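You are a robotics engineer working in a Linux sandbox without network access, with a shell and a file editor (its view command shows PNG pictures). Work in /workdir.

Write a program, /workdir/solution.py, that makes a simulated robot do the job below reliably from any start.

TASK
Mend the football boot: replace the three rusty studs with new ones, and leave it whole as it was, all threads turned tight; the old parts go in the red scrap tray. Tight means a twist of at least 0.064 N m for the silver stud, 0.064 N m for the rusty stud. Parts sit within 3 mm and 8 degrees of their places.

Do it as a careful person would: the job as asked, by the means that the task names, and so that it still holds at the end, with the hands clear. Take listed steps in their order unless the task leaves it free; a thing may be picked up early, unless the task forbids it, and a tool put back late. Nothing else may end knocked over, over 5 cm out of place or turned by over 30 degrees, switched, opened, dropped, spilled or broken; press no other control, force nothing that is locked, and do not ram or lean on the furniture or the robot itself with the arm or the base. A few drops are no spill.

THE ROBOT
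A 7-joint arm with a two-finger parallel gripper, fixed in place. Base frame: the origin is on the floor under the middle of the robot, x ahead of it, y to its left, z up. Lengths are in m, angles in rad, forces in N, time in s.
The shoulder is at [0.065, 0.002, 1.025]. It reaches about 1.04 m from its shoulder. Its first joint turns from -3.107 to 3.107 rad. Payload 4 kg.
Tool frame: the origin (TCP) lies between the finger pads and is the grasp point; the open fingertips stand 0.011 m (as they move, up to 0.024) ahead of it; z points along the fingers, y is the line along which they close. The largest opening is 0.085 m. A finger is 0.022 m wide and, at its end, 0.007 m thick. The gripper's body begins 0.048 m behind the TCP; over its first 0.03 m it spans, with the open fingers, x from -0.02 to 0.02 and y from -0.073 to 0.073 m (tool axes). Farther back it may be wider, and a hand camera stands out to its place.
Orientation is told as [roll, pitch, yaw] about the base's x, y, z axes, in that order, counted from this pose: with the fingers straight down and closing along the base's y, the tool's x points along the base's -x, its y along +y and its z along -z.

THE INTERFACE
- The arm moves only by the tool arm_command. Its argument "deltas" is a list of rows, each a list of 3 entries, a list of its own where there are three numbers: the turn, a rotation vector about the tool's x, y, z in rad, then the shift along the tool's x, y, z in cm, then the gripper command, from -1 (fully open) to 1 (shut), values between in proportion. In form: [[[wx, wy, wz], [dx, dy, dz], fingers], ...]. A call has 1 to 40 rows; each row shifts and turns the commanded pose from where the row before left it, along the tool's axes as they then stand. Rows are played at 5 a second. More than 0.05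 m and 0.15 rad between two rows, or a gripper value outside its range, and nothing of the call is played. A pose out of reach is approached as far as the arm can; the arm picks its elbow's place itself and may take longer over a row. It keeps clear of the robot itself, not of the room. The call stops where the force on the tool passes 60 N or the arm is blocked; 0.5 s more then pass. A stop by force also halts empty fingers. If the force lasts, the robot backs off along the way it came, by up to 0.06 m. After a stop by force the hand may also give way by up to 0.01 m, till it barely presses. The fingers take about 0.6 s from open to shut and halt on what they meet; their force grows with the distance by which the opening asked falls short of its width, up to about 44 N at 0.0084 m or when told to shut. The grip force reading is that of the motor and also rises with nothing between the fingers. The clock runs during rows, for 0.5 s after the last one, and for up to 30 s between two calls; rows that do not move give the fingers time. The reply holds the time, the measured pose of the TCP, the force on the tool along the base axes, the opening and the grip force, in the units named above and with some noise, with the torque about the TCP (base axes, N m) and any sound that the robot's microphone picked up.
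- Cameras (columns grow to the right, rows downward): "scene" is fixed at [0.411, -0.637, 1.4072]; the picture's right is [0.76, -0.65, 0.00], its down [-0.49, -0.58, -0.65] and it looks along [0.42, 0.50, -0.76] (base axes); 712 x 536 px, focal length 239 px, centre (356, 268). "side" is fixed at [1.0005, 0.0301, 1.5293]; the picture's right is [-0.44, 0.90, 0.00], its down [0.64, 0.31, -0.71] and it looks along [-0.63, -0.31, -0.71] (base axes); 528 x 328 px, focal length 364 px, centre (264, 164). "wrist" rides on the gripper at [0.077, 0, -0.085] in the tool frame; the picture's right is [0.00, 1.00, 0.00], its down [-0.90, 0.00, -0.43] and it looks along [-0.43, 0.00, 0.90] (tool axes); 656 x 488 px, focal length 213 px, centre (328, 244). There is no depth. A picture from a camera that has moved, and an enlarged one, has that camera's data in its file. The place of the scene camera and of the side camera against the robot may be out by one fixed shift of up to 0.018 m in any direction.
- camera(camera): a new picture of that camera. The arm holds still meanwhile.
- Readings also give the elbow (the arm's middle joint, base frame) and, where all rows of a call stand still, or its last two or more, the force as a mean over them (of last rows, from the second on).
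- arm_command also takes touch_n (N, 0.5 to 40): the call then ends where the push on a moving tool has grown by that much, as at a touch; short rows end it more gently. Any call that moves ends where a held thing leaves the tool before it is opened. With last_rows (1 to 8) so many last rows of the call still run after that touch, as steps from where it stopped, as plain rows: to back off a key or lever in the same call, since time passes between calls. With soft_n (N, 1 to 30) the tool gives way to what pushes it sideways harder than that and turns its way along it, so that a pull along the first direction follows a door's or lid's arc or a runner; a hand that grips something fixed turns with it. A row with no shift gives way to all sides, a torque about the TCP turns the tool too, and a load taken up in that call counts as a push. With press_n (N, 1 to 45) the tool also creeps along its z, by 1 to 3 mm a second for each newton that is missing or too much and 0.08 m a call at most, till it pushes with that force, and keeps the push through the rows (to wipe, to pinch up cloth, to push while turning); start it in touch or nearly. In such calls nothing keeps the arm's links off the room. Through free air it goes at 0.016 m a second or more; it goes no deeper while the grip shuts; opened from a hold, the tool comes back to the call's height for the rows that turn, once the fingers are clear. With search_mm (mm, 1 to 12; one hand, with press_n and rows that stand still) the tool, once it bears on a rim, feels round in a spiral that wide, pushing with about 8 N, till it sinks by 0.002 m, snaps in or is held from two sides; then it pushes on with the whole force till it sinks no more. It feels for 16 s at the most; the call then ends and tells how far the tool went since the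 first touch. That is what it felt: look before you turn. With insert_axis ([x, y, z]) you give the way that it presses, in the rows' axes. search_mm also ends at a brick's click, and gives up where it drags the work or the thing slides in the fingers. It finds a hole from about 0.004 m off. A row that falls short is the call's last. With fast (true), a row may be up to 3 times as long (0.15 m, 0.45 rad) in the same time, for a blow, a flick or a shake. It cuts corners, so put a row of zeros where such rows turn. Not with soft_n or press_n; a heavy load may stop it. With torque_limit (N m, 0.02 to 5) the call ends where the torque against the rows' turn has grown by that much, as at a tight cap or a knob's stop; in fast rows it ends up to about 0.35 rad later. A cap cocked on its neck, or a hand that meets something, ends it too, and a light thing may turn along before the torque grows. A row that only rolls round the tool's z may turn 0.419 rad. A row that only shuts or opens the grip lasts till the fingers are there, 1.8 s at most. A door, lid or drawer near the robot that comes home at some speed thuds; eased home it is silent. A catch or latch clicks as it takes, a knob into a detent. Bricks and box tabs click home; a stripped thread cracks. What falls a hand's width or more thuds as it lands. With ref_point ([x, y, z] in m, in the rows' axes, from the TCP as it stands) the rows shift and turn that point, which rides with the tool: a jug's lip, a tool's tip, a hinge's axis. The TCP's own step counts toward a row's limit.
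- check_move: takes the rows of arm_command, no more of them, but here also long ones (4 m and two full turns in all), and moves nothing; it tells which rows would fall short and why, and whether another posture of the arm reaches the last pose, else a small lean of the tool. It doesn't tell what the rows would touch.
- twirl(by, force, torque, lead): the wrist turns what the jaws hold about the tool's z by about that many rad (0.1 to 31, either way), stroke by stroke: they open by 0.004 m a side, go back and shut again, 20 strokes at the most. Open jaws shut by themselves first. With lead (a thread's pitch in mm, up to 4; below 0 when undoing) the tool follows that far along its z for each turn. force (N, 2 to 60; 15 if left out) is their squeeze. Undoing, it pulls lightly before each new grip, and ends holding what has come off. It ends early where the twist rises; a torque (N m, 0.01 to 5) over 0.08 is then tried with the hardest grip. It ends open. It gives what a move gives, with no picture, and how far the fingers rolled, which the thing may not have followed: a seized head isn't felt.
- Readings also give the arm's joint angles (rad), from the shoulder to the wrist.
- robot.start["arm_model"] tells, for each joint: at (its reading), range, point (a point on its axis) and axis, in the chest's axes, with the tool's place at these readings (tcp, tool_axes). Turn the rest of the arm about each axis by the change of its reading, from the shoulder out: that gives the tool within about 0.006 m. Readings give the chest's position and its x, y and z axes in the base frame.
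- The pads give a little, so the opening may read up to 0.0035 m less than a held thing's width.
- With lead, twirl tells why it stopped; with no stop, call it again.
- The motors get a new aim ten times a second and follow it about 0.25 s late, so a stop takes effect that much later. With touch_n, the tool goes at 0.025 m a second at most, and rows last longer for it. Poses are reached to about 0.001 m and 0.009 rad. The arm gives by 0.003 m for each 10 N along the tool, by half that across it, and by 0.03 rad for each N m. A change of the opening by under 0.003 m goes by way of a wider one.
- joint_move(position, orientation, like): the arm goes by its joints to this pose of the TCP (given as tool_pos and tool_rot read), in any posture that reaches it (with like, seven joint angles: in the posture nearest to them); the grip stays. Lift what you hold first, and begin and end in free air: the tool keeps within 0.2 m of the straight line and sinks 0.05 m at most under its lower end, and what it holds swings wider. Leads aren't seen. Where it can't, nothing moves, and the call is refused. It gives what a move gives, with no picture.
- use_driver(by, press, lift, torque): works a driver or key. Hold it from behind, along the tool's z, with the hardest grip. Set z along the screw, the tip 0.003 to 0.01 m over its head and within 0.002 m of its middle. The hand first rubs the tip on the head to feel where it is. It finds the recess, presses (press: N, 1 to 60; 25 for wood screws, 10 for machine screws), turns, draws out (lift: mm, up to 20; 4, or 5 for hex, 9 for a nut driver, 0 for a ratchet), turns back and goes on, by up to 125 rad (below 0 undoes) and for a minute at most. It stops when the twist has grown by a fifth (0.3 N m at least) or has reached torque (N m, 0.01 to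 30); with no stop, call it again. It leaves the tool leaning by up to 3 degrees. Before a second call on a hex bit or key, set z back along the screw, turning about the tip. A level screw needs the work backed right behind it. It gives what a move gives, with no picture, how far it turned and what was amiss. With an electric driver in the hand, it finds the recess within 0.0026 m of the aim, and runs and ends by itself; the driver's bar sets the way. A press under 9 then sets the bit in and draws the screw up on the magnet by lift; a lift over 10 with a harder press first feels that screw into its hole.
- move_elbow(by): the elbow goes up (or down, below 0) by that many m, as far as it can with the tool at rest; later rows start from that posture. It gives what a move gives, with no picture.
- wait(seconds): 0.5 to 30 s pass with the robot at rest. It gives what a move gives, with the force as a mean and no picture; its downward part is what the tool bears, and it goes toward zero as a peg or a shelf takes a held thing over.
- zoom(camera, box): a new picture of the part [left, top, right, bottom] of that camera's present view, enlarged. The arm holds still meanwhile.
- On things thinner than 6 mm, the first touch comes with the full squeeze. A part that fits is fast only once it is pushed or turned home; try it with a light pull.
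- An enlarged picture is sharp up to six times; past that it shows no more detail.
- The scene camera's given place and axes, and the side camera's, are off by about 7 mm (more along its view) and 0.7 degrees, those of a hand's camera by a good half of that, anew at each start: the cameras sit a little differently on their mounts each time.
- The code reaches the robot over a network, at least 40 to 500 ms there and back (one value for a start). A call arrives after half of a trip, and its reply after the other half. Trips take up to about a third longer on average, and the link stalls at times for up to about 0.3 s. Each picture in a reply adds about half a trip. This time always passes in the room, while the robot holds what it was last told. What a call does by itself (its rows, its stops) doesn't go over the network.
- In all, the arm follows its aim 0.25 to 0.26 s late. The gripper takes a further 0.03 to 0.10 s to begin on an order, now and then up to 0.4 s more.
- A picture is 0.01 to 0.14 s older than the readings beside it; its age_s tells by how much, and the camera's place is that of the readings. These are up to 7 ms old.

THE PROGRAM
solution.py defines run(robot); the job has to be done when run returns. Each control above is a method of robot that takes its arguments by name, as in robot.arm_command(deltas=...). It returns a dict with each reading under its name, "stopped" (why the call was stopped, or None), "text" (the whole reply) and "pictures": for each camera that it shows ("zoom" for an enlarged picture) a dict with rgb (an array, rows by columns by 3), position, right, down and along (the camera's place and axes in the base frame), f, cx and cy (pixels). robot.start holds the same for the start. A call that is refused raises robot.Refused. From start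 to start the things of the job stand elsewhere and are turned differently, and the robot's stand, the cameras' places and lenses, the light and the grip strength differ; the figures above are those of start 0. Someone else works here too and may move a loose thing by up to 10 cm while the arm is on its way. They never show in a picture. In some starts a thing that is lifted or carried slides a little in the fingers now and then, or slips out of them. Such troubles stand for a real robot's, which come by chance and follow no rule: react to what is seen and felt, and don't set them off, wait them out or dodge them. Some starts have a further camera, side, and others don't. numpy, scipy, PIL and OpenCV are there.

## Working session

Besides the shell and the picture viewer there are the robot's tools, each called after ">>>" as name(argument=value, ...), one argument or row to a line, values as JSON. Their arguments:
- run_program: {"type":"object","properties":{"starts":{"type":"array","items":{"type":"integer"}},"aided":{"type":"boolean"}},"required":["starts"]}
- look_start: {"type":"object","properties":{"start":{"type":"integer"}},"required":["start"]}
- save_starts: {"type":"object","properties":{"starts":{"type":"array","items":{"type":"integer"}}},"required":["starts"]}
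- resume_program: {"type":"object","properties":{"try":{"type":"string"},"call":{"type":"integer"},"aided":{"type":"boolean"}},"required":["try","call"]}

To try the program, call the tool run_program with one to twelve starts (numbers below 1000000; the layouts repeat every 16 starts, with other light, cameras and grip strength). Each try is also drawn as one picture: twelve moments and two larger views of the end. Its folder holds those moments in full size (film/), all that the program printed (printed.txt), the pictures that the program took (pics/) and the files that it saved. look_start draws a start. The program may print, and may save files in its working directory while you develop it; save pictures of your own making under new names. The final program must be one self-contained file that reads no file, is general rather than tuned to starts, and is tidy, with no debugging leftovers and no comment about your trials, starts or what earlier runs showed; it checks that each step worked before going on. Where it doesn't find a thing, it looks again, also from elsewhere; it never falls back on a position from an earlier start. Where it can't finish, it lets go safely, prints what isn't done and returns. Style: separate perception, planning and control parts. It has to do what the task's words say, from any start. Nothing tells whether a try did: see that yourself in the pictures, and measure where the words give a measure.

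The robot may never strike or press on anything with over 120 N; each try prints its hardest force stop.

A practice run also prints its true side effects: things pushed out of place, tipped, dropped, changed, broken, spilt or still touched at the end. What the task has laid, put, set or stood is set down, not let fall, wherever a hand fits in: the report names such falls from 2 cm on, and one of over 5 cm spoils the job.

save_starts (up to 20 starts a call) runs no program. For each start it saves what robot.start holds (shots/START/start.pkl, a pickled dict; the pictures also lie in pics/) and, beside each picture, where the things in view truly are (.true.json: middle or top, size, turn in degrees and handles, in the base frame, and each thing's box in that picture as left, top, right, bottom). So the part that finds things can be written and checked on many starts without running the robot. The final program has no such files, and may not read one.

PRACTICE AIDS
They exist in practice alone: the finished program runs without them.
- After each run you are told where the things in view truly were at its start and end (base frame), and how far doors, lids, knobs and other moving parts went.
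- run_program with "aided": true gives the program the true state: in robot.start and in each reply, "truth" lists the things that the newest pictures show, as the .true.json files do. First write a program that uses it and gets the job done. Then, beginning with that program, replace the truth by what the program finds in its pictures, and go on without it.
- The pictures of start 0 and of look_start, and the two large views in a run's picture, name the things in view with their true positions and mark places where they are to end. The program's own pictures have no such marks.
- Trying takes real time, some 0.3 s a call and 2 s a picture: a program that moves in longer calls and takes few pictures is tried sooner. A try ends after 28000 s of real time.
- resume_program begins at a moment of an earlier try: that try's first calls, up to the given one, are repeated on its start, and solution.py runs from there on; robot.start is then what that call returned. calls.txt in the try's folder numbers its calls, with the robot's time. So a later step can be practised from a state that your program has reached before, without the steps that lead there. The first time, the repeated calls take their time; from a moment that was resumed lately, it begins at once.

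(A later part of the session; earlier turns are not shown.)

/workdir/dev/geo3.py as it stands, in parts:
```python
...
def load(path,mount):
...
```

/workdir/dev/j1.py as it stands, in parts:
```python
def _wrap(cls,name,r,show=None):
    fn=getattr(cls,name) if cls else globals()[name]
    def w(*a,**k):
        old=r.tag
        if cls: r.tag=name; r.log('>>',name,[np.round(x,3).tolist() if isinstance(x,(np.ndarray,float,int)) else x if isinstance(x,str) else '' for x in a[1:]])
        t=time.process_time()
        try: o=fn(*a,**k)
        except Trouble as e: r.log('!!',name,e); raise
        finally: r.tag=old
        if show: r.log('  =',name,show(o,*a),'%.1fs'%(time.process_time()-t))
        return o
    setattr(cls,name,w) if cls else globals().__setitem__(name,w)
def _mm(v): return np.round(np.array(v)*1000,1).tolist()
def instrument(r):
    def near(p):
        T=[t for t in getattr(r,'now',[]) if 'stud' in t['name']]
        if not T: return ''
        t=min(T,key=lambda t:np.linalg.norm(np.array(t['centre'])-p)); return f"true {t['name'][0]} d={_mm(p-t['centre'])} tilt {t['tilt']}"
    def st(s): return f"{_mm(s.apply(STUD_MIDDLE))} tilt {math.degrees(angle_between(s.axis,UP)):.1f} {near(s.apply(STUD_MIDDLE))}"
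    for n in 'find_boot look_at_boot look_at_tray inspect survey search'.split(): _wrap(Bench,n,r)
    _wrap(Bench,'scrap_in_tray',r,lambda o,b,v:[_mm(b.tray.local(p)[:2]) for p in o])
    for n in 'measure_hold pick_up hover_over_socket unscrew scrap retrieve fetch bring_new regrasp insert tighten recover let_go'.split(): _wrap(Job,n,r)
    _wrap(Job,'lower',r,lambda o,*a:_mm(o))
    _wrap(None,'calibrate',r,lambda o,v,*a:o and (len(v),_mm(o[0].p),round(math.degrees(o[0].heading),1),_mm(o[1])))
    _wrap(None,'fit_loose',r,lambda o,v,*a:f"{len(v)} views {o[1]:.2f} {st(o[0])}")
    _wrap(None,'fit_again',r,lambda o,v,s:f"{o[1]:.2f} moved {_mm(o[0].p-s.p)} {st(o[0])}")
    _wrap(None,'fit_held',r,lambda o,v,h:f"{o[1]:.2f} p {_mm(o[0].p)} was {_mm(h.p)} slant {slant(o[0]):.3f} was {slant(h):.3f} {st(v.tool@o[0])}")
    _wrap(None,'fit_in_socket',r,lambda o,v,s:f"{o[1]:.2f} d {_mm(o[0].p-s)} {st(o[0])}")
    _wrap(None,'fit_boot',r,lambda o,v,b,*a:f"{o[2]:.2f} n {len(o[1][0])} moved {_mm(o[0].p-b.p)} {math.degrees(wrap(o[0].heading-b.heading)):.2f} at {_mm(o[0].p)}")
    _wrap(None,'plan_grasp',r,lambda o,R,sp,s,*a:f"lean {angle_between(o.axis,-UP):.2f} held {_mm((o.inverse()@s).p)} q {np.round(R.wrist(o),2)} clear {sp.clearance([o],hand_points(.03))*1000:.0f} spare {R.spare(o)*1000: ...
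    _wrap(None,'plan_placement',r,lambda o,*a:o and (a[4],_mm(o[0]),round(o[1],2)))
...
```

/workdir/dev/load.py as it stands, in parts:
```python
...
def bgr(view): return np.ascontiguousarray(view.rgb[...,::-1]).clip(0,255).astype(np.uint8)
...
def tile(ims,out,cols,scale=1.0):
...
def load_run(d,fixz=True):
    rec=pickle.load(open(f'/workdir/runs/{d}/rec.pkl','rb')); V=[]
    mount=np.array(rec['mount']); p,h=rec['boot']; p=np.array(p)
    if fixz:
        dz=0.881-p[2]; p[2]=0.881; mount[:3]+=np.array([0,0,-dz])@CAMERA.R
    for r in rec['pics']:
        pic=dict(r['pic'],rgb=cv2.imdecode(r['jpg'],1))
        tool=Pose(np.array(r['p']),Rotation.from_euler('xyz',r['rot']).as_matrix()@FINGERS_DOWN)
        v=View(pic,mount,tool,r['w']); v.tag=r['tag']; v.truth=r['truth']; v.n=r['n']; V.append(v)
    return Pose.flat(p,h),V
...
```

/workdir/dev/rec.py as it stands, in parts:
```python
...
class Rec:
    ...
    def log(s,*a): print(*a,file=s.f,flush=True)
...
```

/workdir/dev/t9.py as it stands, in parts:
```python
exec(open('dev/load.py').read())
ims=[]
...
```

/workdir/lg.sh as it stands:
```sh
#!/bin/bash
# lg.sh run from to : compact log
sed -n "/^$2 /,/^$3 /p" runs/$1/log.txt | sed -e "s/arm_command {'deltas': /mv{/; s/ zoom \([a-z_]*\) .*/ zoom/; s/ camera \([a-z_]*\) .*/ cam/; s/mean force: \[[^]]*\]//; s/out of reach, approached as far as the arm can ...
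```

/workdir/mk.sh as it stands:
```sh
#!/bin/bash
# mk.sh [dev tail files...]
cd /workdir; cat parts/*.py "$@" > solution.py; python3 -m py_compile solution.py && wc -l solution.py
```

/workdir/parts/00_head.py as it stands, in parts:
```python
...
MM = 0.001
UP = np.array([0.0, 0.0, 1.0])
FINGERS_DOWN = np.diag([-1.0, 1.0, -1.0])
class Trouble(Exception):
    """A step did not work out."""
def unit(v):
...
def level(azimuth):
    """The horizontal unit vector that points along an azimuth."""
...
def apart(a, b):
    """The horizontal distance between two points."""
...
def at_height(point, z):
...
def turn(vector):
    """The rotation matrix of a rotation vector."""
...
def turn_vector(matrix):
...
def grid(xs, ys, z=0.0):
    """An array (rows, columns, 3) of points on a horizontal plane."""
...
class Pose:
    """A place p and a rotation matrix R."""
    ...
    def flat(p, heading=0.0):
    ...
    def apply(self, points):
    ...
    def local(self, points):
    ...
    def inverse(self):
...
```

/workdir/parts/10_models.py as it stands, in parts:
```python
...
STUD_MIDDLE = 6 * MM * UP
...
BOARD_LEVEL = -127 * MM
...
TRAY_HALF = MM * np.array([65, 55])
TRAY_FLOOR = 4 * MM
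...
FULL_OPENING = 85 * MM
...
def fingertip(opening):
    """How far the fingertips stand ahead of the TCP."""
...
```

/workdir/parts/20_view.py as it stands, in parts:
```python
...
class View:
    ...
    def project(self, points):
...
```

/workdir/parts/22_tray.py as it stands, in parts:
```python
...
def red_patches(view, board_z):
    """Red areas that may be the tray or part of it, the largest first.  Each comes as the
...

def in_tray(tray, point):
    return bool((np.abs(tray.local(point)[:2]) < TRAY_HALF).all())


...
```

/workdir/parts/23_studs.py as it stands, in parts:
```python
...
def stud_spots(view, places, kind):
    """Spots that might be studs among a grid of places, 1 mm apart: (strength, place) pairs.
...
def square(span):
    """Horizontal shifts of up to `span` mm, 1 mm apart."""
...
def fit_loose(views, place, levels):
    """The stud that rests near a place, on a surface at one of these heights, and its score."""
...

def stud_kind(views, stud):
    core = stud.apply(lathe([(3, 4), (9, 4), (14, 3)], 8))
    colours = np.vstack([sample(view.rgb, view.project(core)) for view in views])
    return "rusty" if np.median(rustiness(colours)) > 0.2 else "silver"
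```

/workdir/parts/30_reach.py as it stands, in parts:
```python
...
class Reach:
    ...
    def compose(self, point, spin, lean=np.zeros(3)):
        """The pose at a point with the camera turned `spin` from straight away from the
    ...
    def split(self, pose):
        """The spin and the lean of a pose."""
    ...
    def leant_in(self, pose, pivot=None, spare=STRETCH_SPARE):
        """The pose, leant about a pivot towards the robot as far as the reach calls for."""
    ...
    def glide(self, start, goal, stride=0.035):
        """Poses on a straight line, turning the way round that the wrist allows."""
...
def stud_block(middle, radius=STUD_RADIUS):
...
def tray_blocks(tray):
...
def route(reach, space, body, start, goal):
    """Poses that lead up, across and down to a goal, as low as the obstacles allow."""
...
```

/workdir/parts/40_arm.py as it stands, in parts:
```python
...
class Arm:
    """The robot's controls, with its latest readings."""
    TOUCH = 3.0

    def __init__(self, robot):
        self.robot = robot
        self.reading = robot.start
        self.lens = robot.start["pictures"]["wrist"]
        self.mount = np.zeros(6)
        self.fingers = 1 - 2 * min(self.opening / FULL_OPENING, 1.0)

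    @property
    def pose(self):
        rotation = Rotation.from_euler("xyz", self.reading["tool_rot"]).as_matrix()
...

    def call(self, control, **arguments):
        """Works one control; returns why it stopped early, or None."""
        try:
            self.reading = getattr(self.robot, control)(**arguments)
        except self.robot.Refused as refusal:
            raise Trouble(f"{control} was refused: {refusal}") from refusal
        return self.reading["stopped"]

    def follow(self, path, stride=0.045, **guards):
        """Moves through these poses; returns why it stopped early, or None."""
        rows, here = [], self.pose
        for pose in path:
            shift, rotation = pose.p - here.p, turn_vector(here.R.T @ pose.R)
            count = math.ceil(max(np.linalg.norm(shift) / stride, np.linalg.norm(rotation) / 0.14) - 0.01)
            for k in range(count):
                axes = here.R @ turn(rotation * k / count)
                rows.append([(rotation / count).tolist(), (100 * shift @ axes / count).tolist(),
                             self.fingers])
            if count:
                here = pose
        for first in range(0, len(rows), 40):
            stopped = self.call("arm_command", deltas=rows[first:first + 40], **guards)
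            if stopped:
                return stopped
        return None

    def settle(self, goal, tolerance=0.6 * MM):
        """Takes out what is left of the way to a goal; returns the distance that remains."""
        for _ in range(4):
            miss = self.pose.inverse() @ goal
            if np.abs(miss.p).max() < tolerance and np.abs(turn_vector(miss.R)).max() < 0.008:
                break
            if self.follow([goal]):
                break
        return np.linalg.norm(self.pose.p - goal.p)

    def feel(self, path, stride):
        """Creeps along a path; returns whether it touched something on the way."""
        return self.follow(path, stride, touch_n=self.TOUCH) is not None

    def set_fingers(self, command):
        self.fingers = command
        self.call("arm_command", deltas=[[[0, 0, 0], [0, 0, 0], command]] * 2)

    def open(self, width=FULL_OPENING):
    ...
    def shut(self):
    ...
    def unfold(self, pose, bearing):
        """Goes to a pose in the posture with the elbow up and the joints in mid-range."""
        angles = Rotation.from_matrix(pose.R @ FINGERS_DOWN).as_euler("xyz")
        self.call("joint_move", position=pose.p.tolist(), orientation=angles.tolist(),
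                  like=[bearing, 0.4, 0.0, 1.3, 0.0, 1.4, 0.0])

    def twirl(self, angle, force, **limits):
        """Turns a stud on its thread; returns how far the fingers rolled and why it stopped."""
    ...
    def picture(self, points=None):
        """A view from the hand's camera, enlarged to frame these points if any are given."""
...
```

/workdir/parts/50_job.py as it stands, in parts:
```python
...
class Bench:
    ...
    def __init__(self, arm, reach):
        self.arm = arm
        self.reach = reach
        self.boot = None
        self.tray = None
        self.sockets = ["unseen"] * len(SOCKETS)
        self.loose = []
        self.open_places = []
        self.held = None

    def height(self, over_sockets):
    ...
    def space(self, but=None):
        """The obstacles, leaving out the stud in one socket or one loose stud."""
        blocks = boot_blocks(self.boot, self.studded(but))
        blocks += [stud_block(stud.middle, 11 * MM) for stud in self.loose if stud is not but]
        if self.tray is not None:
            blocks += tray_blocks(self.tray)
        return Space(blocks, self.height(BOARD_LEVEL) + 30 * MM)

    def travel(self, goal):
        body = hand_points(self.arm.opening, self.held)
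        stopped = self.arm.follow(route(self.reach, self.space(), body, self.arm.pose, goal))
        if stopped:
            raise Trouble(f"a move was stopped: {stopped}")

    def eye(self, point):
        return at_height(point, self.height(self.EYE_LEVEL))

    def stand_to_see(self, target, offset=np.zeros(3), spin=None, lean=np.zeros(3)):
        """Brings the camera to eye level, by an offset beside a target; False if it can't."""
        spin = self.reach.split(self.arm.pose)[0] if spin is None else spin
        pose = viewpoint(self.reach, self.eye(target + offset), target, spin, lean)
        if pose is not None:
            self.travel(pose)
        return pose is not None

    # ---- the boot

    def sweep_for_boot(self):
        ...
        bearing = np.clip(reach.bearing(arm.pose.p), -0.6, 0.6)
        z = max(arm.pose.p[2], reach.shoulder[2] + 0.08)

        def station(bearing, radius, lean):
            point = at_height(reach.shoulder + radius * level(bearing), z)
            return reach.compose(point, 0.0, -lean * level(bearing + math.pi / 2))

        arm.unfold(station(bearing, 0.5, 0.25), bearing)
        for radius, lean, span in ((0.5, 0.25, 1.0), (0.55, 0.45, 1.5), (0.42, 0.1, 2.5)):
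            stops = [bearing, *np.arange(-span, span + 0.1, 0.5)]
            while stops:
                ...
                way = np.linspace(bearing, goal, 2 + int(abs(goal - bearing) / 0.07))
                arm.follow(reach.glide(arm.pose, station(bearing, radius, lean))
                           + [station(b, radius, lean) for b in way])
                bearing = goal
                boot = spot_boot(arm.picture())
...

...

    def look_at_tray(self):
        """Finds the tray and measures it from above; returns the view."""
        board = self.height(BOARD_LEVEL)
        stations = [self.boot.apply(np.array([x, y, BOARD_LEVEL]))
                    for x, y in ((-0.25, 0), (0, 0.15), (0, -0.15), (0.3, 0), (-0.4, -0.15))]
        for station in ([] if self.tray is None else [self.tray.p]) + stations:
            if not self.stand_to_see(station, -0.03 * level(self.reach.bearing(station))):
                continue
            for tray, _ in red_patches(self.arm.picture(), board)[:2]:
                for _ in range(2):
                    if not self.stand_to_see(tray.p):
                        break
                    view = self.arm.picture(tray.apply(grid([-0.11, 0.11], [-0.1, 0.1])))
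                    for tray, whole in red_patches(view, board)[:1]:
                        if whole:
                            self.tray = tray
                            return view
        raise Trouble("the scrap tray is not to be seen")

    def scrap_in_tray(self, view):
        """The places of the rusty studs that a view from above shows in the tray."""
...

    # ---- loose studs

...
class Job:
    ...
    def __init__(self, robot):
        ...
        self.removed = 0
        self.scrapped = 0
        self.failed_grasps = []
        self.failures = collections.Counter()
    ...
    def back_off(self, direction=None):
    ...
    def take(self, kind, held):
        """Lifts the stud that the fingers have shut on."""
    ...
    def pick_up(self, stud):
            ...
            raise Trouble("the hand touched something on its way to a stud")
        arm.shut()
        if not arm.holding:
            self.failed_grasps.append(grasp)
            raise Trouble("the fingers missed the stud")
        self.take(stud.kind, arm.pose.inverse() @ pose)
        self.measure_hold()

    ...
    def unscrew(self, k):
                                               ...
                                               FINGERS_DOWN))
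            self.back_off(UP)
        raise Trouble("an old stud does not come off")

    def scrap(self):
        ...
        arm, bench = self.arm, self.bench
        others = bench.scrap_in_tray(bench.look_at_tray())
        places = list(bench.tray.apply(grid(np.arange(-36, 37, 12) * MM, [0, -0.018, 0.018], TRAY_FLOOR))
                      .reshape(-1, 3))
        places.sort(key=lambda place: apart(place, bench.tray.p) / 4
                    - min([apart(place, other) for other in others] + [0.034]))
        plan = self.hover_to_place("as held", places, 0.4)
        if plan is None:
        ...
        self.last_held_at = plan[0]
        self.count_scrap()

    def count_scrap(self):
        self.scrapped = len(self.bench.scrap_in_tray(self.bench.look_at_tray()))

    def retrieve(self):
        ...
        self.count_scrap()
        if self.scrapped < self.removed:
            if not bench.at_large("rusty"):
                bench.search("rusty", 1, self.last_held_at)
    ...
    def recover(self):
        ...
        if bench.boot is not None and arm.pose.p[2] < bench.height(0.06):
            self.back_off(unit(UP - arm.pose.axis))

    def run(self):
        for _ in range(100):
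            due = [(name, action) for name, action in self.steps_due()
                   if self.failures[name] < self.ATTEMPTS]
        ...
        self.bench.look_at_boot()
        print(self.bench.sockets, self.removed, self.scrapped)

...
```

```bash
cd /workdir && python3 - <<'EOF'
import re
p='dev/load.py'; s=open(p).read()
s=s.replace("""    mount=np.array(rec['mount']); p,h=rec['boot']; p=np.array(p)
    if fixz:""","""    mount=np.array(rec['mount']); p,h=rec['boot']; p=np.array(p)
    cal=[l for l in open(f'/workdir/runs/{d}/log.txt') if '= calibrate (' in l]
    if cal:
        c=eval(cal[-1].split('calibrate')[1].rsplit(' ',1)[0]); p=np.array(c[1])*MM; h=math.radians(c[2]); mount=np.array(c[3])*MM; fixz=False
    if fixz:""")
open(p,'w').write(s)
EOF
cat > dev/t10.py <<'EOF'
exec(open('dev/load.py').read())
ims=[]
for d in sys.argv[1:]:
    boot,V=load_run(d); board=boot.p[2]+BOARD_LEVEL
    for v in V:
        if v.tag=='look_at_tray' and v.f>300:
            P=[p for p in red_patches(v,board)[:1] if p[1]]
            if not P: continue
            tray=P[0][0]; im=bgr(v)
            sp=[(s,p) for s,p in stud_spots(v,tray.apply(square(85)+14*MM*UP),'rusty') if in_tray(tray,p)]
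            out=[]
            for s,p in sp:
                st,sc=fit_loose([v],p,[board+TRAY_FLOOR]); out.append((round(float(s),2),round(float(sc),2),stud_kind([v],st)[0],np.round(tray.local(p)[:2]*1000).tolist()))
                cv2.circle(im,tuple(v.project(p).astype(int)),25,(0,255,0),1)
            print(d,v.n,out); ims.append(im)
tile(ims[:12],'v/a.png',4,0.6)
EOF
python3 dev/t10.py 014_start32 014_start45
```

```text
014_start32 21 [(0.12, 0.26, 's', [20.0, -52.0]), (0.13, 0.4, 'r', [-57.0, -51.0]), (0.11, 0.37, 's', [-10.0, -51.0]), (0.12, 0.41, 's', [61.0, -44.0]), (0.1, 0.34, 'r', [60.0, -27.0]), (0.1, 0.26, 's', [-63.0, 21.0]), (0.17, 0.34, 'r', [-54.0, 50.0]), (0.16, 0.27, 's', [-28.0, 50.0]), (0.16, 0.28, 's', [-16.0, 50.0]), (0.12, 0.38, 's', [16.0, 51.0])]
014_start32 90 [(0.11, 0.36, 's', [-2.0, -52.0]), (0.12, 0.24, 's', [12.0, -52.0]), (0.13, 0.37, 'r', [-57.0, -51.0]), (0.1, 0.35, 'r', [-38.0, -51.0]), (0.1, 0.26, 's', [-23.0, -51.0]), (0.08, 0.27, 's', [59.0, -24.0]), (0.09, 0.3, 's', [-62.0, -18.0]), (0.1, 0.34, 's', [-63.0, 22.0]), (0.16, 0.34, 'r', [-50.0, 51.0])]
014_start32 102 [(0.11, 0.39, 'r', [-57.0, -51.0]), (0.09, 0.38, 'r', [-38.0, -51.0]), (0.1, 0.22, 's', [-23.0, -51.0]), (0.11, 0.23, 's', [-3.0, -51.0]), (0.11, 0.22, 's', [20.0, -51.0]), (0.1, 0.37, 'r', [61.0, -39.0]), (0.11, 0.28, 'r', [61.0, -25.0]), (0.09, 0.36, 's', [-63.0, -14.0]), (0.39, 0.8, 'r', [-3.0, 1.0]), (0.1, 0.25, 's', [-63.0, 23.0]), (0.09, 0.34, 'r', [60.0, 27.0]), (0.12, 0.41, 'r', [-57.0, 50.0]), (0.16, 0.39, 's', [-29.0, 51.0]), (0.13, 0.41, 's', [9.0, 51.0])]
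014_start32 139 [(0.12, 0.38, 's', [-0.0, -52.0]), (0.12, 0.26, 's', [20.0, -52.0]), (0.14, 0.4, 'r', [-57.0, -51.0]), (0.1, 0.39, 'r', [-38.0, -51.0]), (0.1, 0.33, 'r', [59.0, -24.0]), (0.09, 0.35, 's', [-62.0, -16.0]), (0.09, 0.41, 's', [59.0, -10.0]), (0.43, 0.75, 'r', [-4.0, -1.0]), (0.1, 0.32, 's', [-63.0, 22.0]), (0.17, 0.35, 'r', [-54.0, 50.0]), (0.17, 0.31, 'r', [-41.0, 50.0]), (0.17, 0.26, 's', [-24.0, 50.0]), (0.13, 0.46, 's', [17.0, 51.0])]
014_start32 154 [(0.12, 0.29, 's', [20.0, -52.0]), (0.11, 0.4, 'r', [-57.0, -51.0]), (0.1, 0.4, 'r', [-38.0, -51.0]), (0.12, 0.3, 's', [-6.0, -51.0]), (0.12, 0.4, 'r', [61.0, -44.0]), (0.13, 0.28, 'r', [61.0, -25.0]), (0.08, 0.21, 's', [-63.0, -14.0]), (0.35, 0.73, 'r', [-5.0, -2.0]), (0.41, 0.78, 'r', [22.0, 3.0]), (0.1, 0.26, 's', [-63.0, 23.0]), (0.15, 0.4, 's', [-39.0, 50.0]), (0.15, 0.41, 's', [-21.0, 50.0]), (0.12, 0.44, 's', [19.0, 51.0])]
014_start45 21 [(0.14, 0.34, 's', [14.0, -52.0]), (0.12, 0.39, 'r', [-59.0, -51.0]), (0.11, 0.34, 's', [-63.0, 19.0]), (0.13, 0.34, 'r', [-41.0, 50.0]), (0.14, 0.41, 's', [-22.0, 50.0])]
014_start45 94 [(0.12, 0.24, 's', [15.0, -52.0]), (0.1, 0.43, 'r', [-59.0, -51.0]), (0.09, 0.41, 's', [-63.0, -16.0]), (0.1, 0.31, 's', [-63.0, 23.0]), (0.12, 0.33, 'r', [-41.0, 50.0])]
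014_start45 106 [(0.09, 0.33, 's', [-15.0, -51.0]), (0.1, 0.22, 's', [1.0, -51.0]), (0.1, 0.23, 'r', [21.0, -51.0]), (0.08, 0.28, 's', [-63.0, -14.0]), (0.35, 0.77, 'r', [-3.0, -1.0]), (0.09, 0.23, 's', [-63.0, 19.0]), (0.1, 0.41, 'r', [-41.0, 50.0]), (0.1, 0.4, 's', [-28.0, 50.0]), (0.09, 0.4, 's', [11.0, 50.0]), (0.11, 0.4, 's', [-16.0, 51.0])]
014_start45 146 [(0.12, 0.23, 's', [14.0, -52.0]), (0.1, 0.37, 'r', [-57.0, -51.0]), (0.09, 0.39, 'r', [-37.0, -51.0]), (0.12, 0.21, 's', [-9.0, -51.0]), (0.09, 0.42, 's', [-63.0, -14.0]), (0.37, 0.77, 'r', [-4.0, -1.0]), (0.1, 0.37, 's', [-63.0, 23.0])]
014_start45 161 [(0.13, 0.32, 's', [12.0, -52.0]), (0.12, 0.42, 'r', [-57.0, -51.0]), (0.12, 0.29, 's', [-7.0, -51.0]), (0.08, 0.39, 'r', [62.0, -39.0]), (0.1, 0.29, 'r', [60.0, -24.0]), (0.09, 0.36, 's', [-63.0, -14.0]), (0.33, 0.73, 'r', [-4.0, -3.0]), (0.4, 0.77, 'r', [23.0, 2.0]), (0.11, 0.36, 's', [-63.0, 21.0]), (0.13, 0.38, 's', [-54.0, 50.0]), (0.13, 0.38, 'r', [-40.0, 50.0]), (0.14, 0.41, 's', [-14.0, 51.0]), (0.12, 0.42, 's', [15.0, 51.0])]
014_start45 202 [(0.12, 0.23, 's', [3.0, -52.0]), (0.13, 0.34, 's', [19.0, -52.0]), (0.12, 0.4, 'r', [-54.0, -51.0]), (0.1, 0.39, 'r', [-38.0, -51.0]), (0.09, 0.28, 's', [-63.0, -17.0]), (0.34, 0.7, 'r', [-4.0, -3.0]), (0.4, 0.75, 'r', [23.0, 2.0]), (0.11, 0.35, 's', [-63.0, 23.0]), (0.13, 0.34, 'r', [-50.0, 51.0])]
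014_start45 217 [(0.11, 0.29, 's', [-13.0, -51.0]), (0.11, 0.3, 's', [22.0, -51.0]), (0.41, 0.7, 'r', [3.0, -23.0]), (0.1, 0.26, 's', [-62.0, -19.0]), (0.39, 0.75, 'r', [24.0, 1.0]), (0.41, 0.75, 'r', [-12.0, 17.0]), (0.11, 0.27, 's', [-63.0, 23.0]), (0.09, 0.37, 's', [-57.0, 50.0]), (0.13, 0.4, 's', [-21.0, 50.0]), (0.11, 0.39, 's', [18.0, 51.0])]
```

View /workdir/v/a.png

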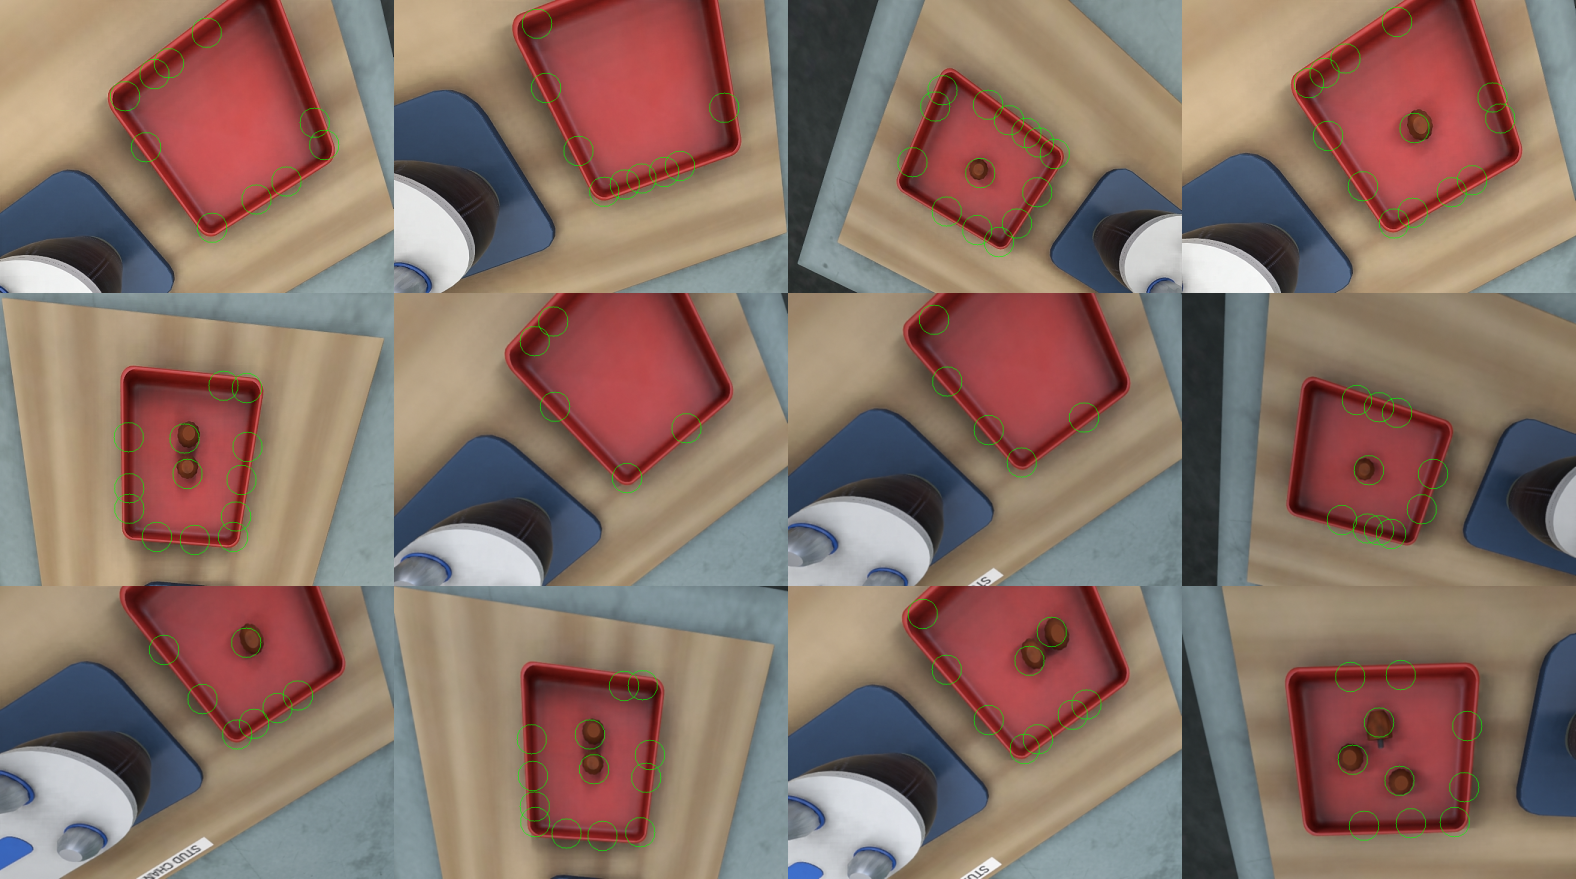

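```bash
cd /workdir && python3 - <<'EOF'
def sub(p,a,b,n=1):
    s=open(p).read(); assert s.count(a)==n,(p,a,s.count(a)); open(p,'w').write(s.replace(a,b))
A='parts/40_arm.py'
sub(A,'''        self.fingers = 1 - 2 * min(self.opening / FULL_OPENING, 1.0)
''','''        self.fingers = 1 - 2 * min(self.opening / FULL_OPENING, 1.0)
        self.aim = self.pose           # the commanded pose, as far as it can be told
        self.strained = False          # whether the arm has fallen short of a pose
''')
s=open(A).read()
i=s.index('    def call(self'); j=s.index('    def set_fingers')
s=s[:i]+'''    def call(self, control, **arguments):
        """Works one control; returns why it stopped early, or None."""
        try:
            self.reading = getattr(self.robot, control)(**arguments)
        except self.robot.Refused as refusal:
            raise Trouble(f"{control} was refused: {refusal}") from refusal
        if self.reading["stopped"] or control != "arm_command":
            self.aim = self.pose
        return self.reading["stopped"]

    def follow(self, path, stride=0.045, **guards):
        """Moves through these poses; returns why it didn't get to the last one, or None."""
        poses, here = [], self.aim
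        for pose in path:
            shift, rotation = pose.p - here.p, turn_vector(here.R.T @ pose.R)
            count = math.ceil(max(np.linalg.norm(shift) / stride, np.linalg.norm(rotation) / 0.14) - 0.01)
            poses += [Pose(here.p + shift * k / count, here.R @ turn(rotation * k / count))
                      for k in range(1, count + 1)]
            here = poses[-1] if poses else here
        for first in range(0, len(poses), 40):
            stopped = self.play(poses[first:first + 40], **guards)
            if stopped:
                return stopped
        return None

    def play(self, poses, **guards):
        """Commands one row for each of the poses; returns what went amiss, or None."""
        steps = [a.inverse() @ b for a, b in zip([self.aim] + poses, poses)]
        self.aim = poses[-1]
        stopped = self.call("arm_command", **guards, deltas=[
            [turn_vector(step.R).tolist(), (100 * step.p).tolist(), self.fingers] for step in steps])
        miss = self.aim.inverse() @ self.pose
        if np.linalg.norm(miss.p) > 5 * MM or np.linalg.norm(turn_vector(miss.R)) > 0.04:
            self.aim, self.strained = self.pose, True
            return self.SHORT
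        self.aim = self.aim @ Pose(0.35 * miss.p, turn(0.35 * turn_vector(miss.R)))
        return stopped

    def settle(self, goal):
        """Takes out what is left of the way to a goal."""
        for _ in range(4):
            miss = goal.inverse() @ self.pose
            if np.linalg.norm(miss.p * [1, 1, 0.6]) < 0.9 * MM and np.abs(turn_vector(miss.R)).max() < 0.012:
                break
            if self.follow([goal]):
                break

    def feel(self, path, stride):
        """Creeps along a path; returns whether it touched something on the way."""
        stopped = self.follow(path, stride, touch_n=self.TOUCH)
        if stopped == self.SHORT:
            raise Trouble(stopped)
        return stopped is not None

    def unwind(self):
        """Rolls the hand back to the middle of its last joint's range."""
        angle = self.reading["joint angles"][6]
        count = math.ceil(abs(angle) / 0.35)
        if count > 1:
            self.play([self.aim @ Pose.flat(np.zeros(3), angle * k / count) for k in range(1, count + 1)])

'''+s[j:]
s=s.replace('''    TOUCH = 3.0
''','''    TOUCH = 3.0
    SHORT = "the arm fell short of a pose"
''')
s=s.replace('''                  like=[bearing, 0.4, 0.0, 1.3, 0.0, 1.4, 0.0])
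''','''                  like=[bearing, 0.4, 0.0, 1.3, 0.0, 1.4, 0.0])
        self.strained = False
''')
open(A,'w').write(s)

J='parts/50_job.py'
sub(J,'''        self.loose = []
''','''        self.loose = []
        self.scrap = []
''')
sub(J,'''            blocks += tray_blocks(self.tray)
''','''            blocks += tray_blocks(self.tray) + [stud_block(place, 11 * MM) for place in self.scrap]
''')
sub(J,'''        stopped = self.arm.follow(route(self.reach, self.space(), body, self.arm.pose, goal))
        if stopped:
            raise Trouble(f"a move was stopped: {stopped}")
''','''        stopped = self.arm.follow(route(self.reach, self.space(), body, self.arm.pose, goal))
        if stopped:
            raise Trouble(f"a move was stopped: {stopped}")

    def station(self, bearing, radius, lean):
        """A pose high over the bench, with the camera leant away from the robot."""
        point = self.reach.shoulder + radius * level(bearing) + 0.08 * UP
        return self.reach.compose(point, 0.0, -lean * level(bearing + math.pi / 2))

    def straighten(self):
        """Lifts the hand and brings the arm back to its usual posture."""
        arm = self.arm
        bearing = self.reach.bearing(arm.pose.p)
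        station = self.station(bearing, 0.5, 0.25)
        arm.follow([self.reach.leant_in(Pose(at_height(arm.pose.p, station.p[2] - 0.08), arm.pose.R))])
        arm.unfold(station, bearing)
''')
sub(J,'''        z = max(arm.pose.p[2], reach.shoulder[2] + 0.08)

        def station(bearing, radius, lean):
            point = at_height(reach.shoulder + radius * level(bearing), z)
            return reach.compose(point, 0.0, -lean * level(bearing + math.pi / 2))

        arm.unfold(station(bearing, 0.5, 0.25), bearing)
''','''        arm.unfold(self.station(bearing, 0.5, 0.25), bearing)
''')
sub(J,'''                arm.follow(reach.glide(arm.pose, station(bearing, radius, lean))
                           + [station(b, radius, lean) for b in way])
''','''                arm.follow(reach.glide(arm.pose, self.station(bearing, radius, lean))
                           + [self.station(b, radius, lean) for b in way])
''')
s=open(J).read()
i=s.index('    def look_at_tray'); j=s.index('    # ---- loose studs')
s=s[:i]+'''    def look_at_tray(self):
        """Finds the tray, measures it from above and notes the rusty studs in it."""
        board = self.height(BOARD_LEVEL)
        stations = [self.boot.apply(np.array([x, y, BOARD_LEVEL]))
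                    for x, y in ((-0.25, 0), (0, 0.15), (0, -0.15), (0.3, 0), (-0.4, -0.15))]
        for station in ([] if self.tray is None else [self.tray.p]) + stations:
            if not self.stand_to_see(station, spin=0.0):
                continue
            for tray, _ in red_patches(self.arm.picture(), board)[:2]:
                for _ in range(2):
                    if not self.stand_to_see(tray.p, spin=0.0):
                        break
                    view = self.arm.picture(tray.apply(grid([-0.11, 0.11], [-0.1, 0.1])))
                    for tray, whole in red_patches(view, board)[:1]:
                        if whole:
                            self.tray, self.scrap = tray, scrap_in_tray(view, tray)
                            return
        raise Trouble("the scrap tray is not to be seen")

'''+s[j:]
open(J,'w').write(s)
sub('parts/23_studs.py','''def stud_kind(''','''def scrap_in_tray(view, tray):
    """The middles of the rusty studs that a view from above shows in the tray."""
    spots = [place for strength, place in stud_spots(view, tray.apply(square(85) + 14 * MM * UP), "rusty")
             if strength > 0.13 and in_tray(tray, place, 8 * MM)]
    middles = []
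    for stud, score in (fit_loose([view], place, [tray.p[2] + TRAY_FLOOR]) for place in spots):
        if score > 0.5 and all(apart(stud.apply(STUD_MIDDLE), other) > 10 * MM for other in middles):
            middles.append(stud.apply(STUD_MIDDLE))
    return middles


def stud_kind(''')
sub('parts/22_tray.py','''def in_tray(tray, point):
    return bool((np.abs(tray.local(point)[:2]) < TRAY_HALF).all())''','''def in_tray(tray, point, margin=0.0):
    return bool((np.abs(tray.local(point)[:2]) < TRAY_HALF - margin).all())''')

sub(J,'''        self.scrapped = 0
''','''        self.checked = False
''')
sub(J,'''                arm.shut()
                return self.take("rusty", Pose(np.array([0, 0, fingertip(arm.opening) + 2.5 * MM]),
                                               FINGERS_DOWN))
            self.back_off(UP)
''','''                arm.shut()
                self.take("rusty", Pose((fingertip(arm.opening) + 4 * MM) * UP, FINGERS_DOWN))
                return arm.unwind()
            self.back_off(UP)
            arm.unwind()
''')
sub(J,'''            self.back_off(UP)
        raise Trouble("a new stud does not go home")''','''            self.back_off(UP)
            arm.unwind()
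        raise Trouble("a new stud does not go home")''')
sub(J,'''        others = bench.scrap_in_tray(bench.look_at_tray())
        places = list(bench.tray.apply(grid(np.arange(-36, 37, 12) * MM, [0, -0.018, 0.018], TRAY_FLOOR))
                      .reshape(-1, 3))
        places.sort(key=lambda place: apart(place, bench.tray.p) / 4
                    - min([apart(place, other) for other in others] + [0.034]))
''','''        bench.look_at_tray()
        places = bench.tray.apply(grid([-0.032, 0.0, 0.032], [0.0, -0.018, 0.018], TRAY_FLOOR))
        places = sorted(places.reshape(-1, 3), key=lambda place: apart(place, bench.tray.p) / 4
                        - min([apart(place, other) for other in bench.scrap] + [0.03]))
''')
sub(J,'''        self.count_scrap()

    def count_scrap(self):
        self.scrapped = len(self.bench.scrap_in_tray(self.bench.look_at_tray()))
''','''        bench.look_at_tray()
''')
sub(J,'''        self.count_scrap()
        if self.scrapped < self.removed:
            if not''','''        bench.look_at_tray()
        if len(bench.scrap) < self.removed:
            if not''')
sub(J,'''        if self.scrapped < self.removed:
            yield ("retrieve", self.scrapped), self.retrieve''','''        if len(bench.scrap) < self.removed:
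            yield ("retrieve", len(bench.scrap)), self.retrieve''')
sub(J,'''            self.back_off(unit(UP - arm.pose.axis))

    def run''','''            self.back_off(unit(UP - arm.pose.axis))
        if arm.strained:
            bench.straighten()

    def run''')
sub(J,"print(self.bench.sockets, self.removed, self.scrapped)","print(self.bench.sockets, self.removed, len(self.bench.scrap))")
D='dev/j1.py'
sub(D,"_wrap(Bench,'scrap_in_tray',r,lambda o,b,v:[_mm(b.tray.local(p)[:2]) for p in o])","_wrap(None,'scrap_in_tray',r,lambda o,v,t:[_mm(t.local(p)[:2]) for p in o])")
sub(D,"        finally: r.tag=old\n","        finally: r.tag=old\n")
sub(D,"    setattr(cls,name,w) if cls","    w.__name__=name\n    setattr(cls,name,w) if cls")
sub(D,"    _wrap(Job,'lower',r","""    _play=Arm.play
    def play(s,poses,**k):
        o=_play(s,poses,**k); m=poses[-1].inverse()@s.pose; r.log('   e',_mm(m.p),_mm(turn_vector(m.R)),o[:20] if o else ''); return o
    Arm.play=play
    _wrap(Job,'lower',r""")
EOF
./mk.sh dev/rec.py dev/j1.py
```

```text
1845 solution.py
```

```bash
cd /workdir && python3 - <<'EOF'
def sub(p,a,b,n=1):
    s=open(p).read(); assert s.count(a)==n,(p,a,s.count(a)); open(p,'w').write(s.replace(a,b))
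A='parts/40_arm.py'
sub(A,'''            count = math.ceil(max(np.linalg.norm(shift) / stride, np.linalg.norm(rotation) / 0.14) - 0.01)
''','''            count = math.ceil(max(np.linalg.norm(shift) / stride, np.linalg.norm(rotation) / 0.14) - 1e-3)
''')
EOF
./mk.sh dev/rec.py dev/j1.py
```

```text
1845 solution.py
```

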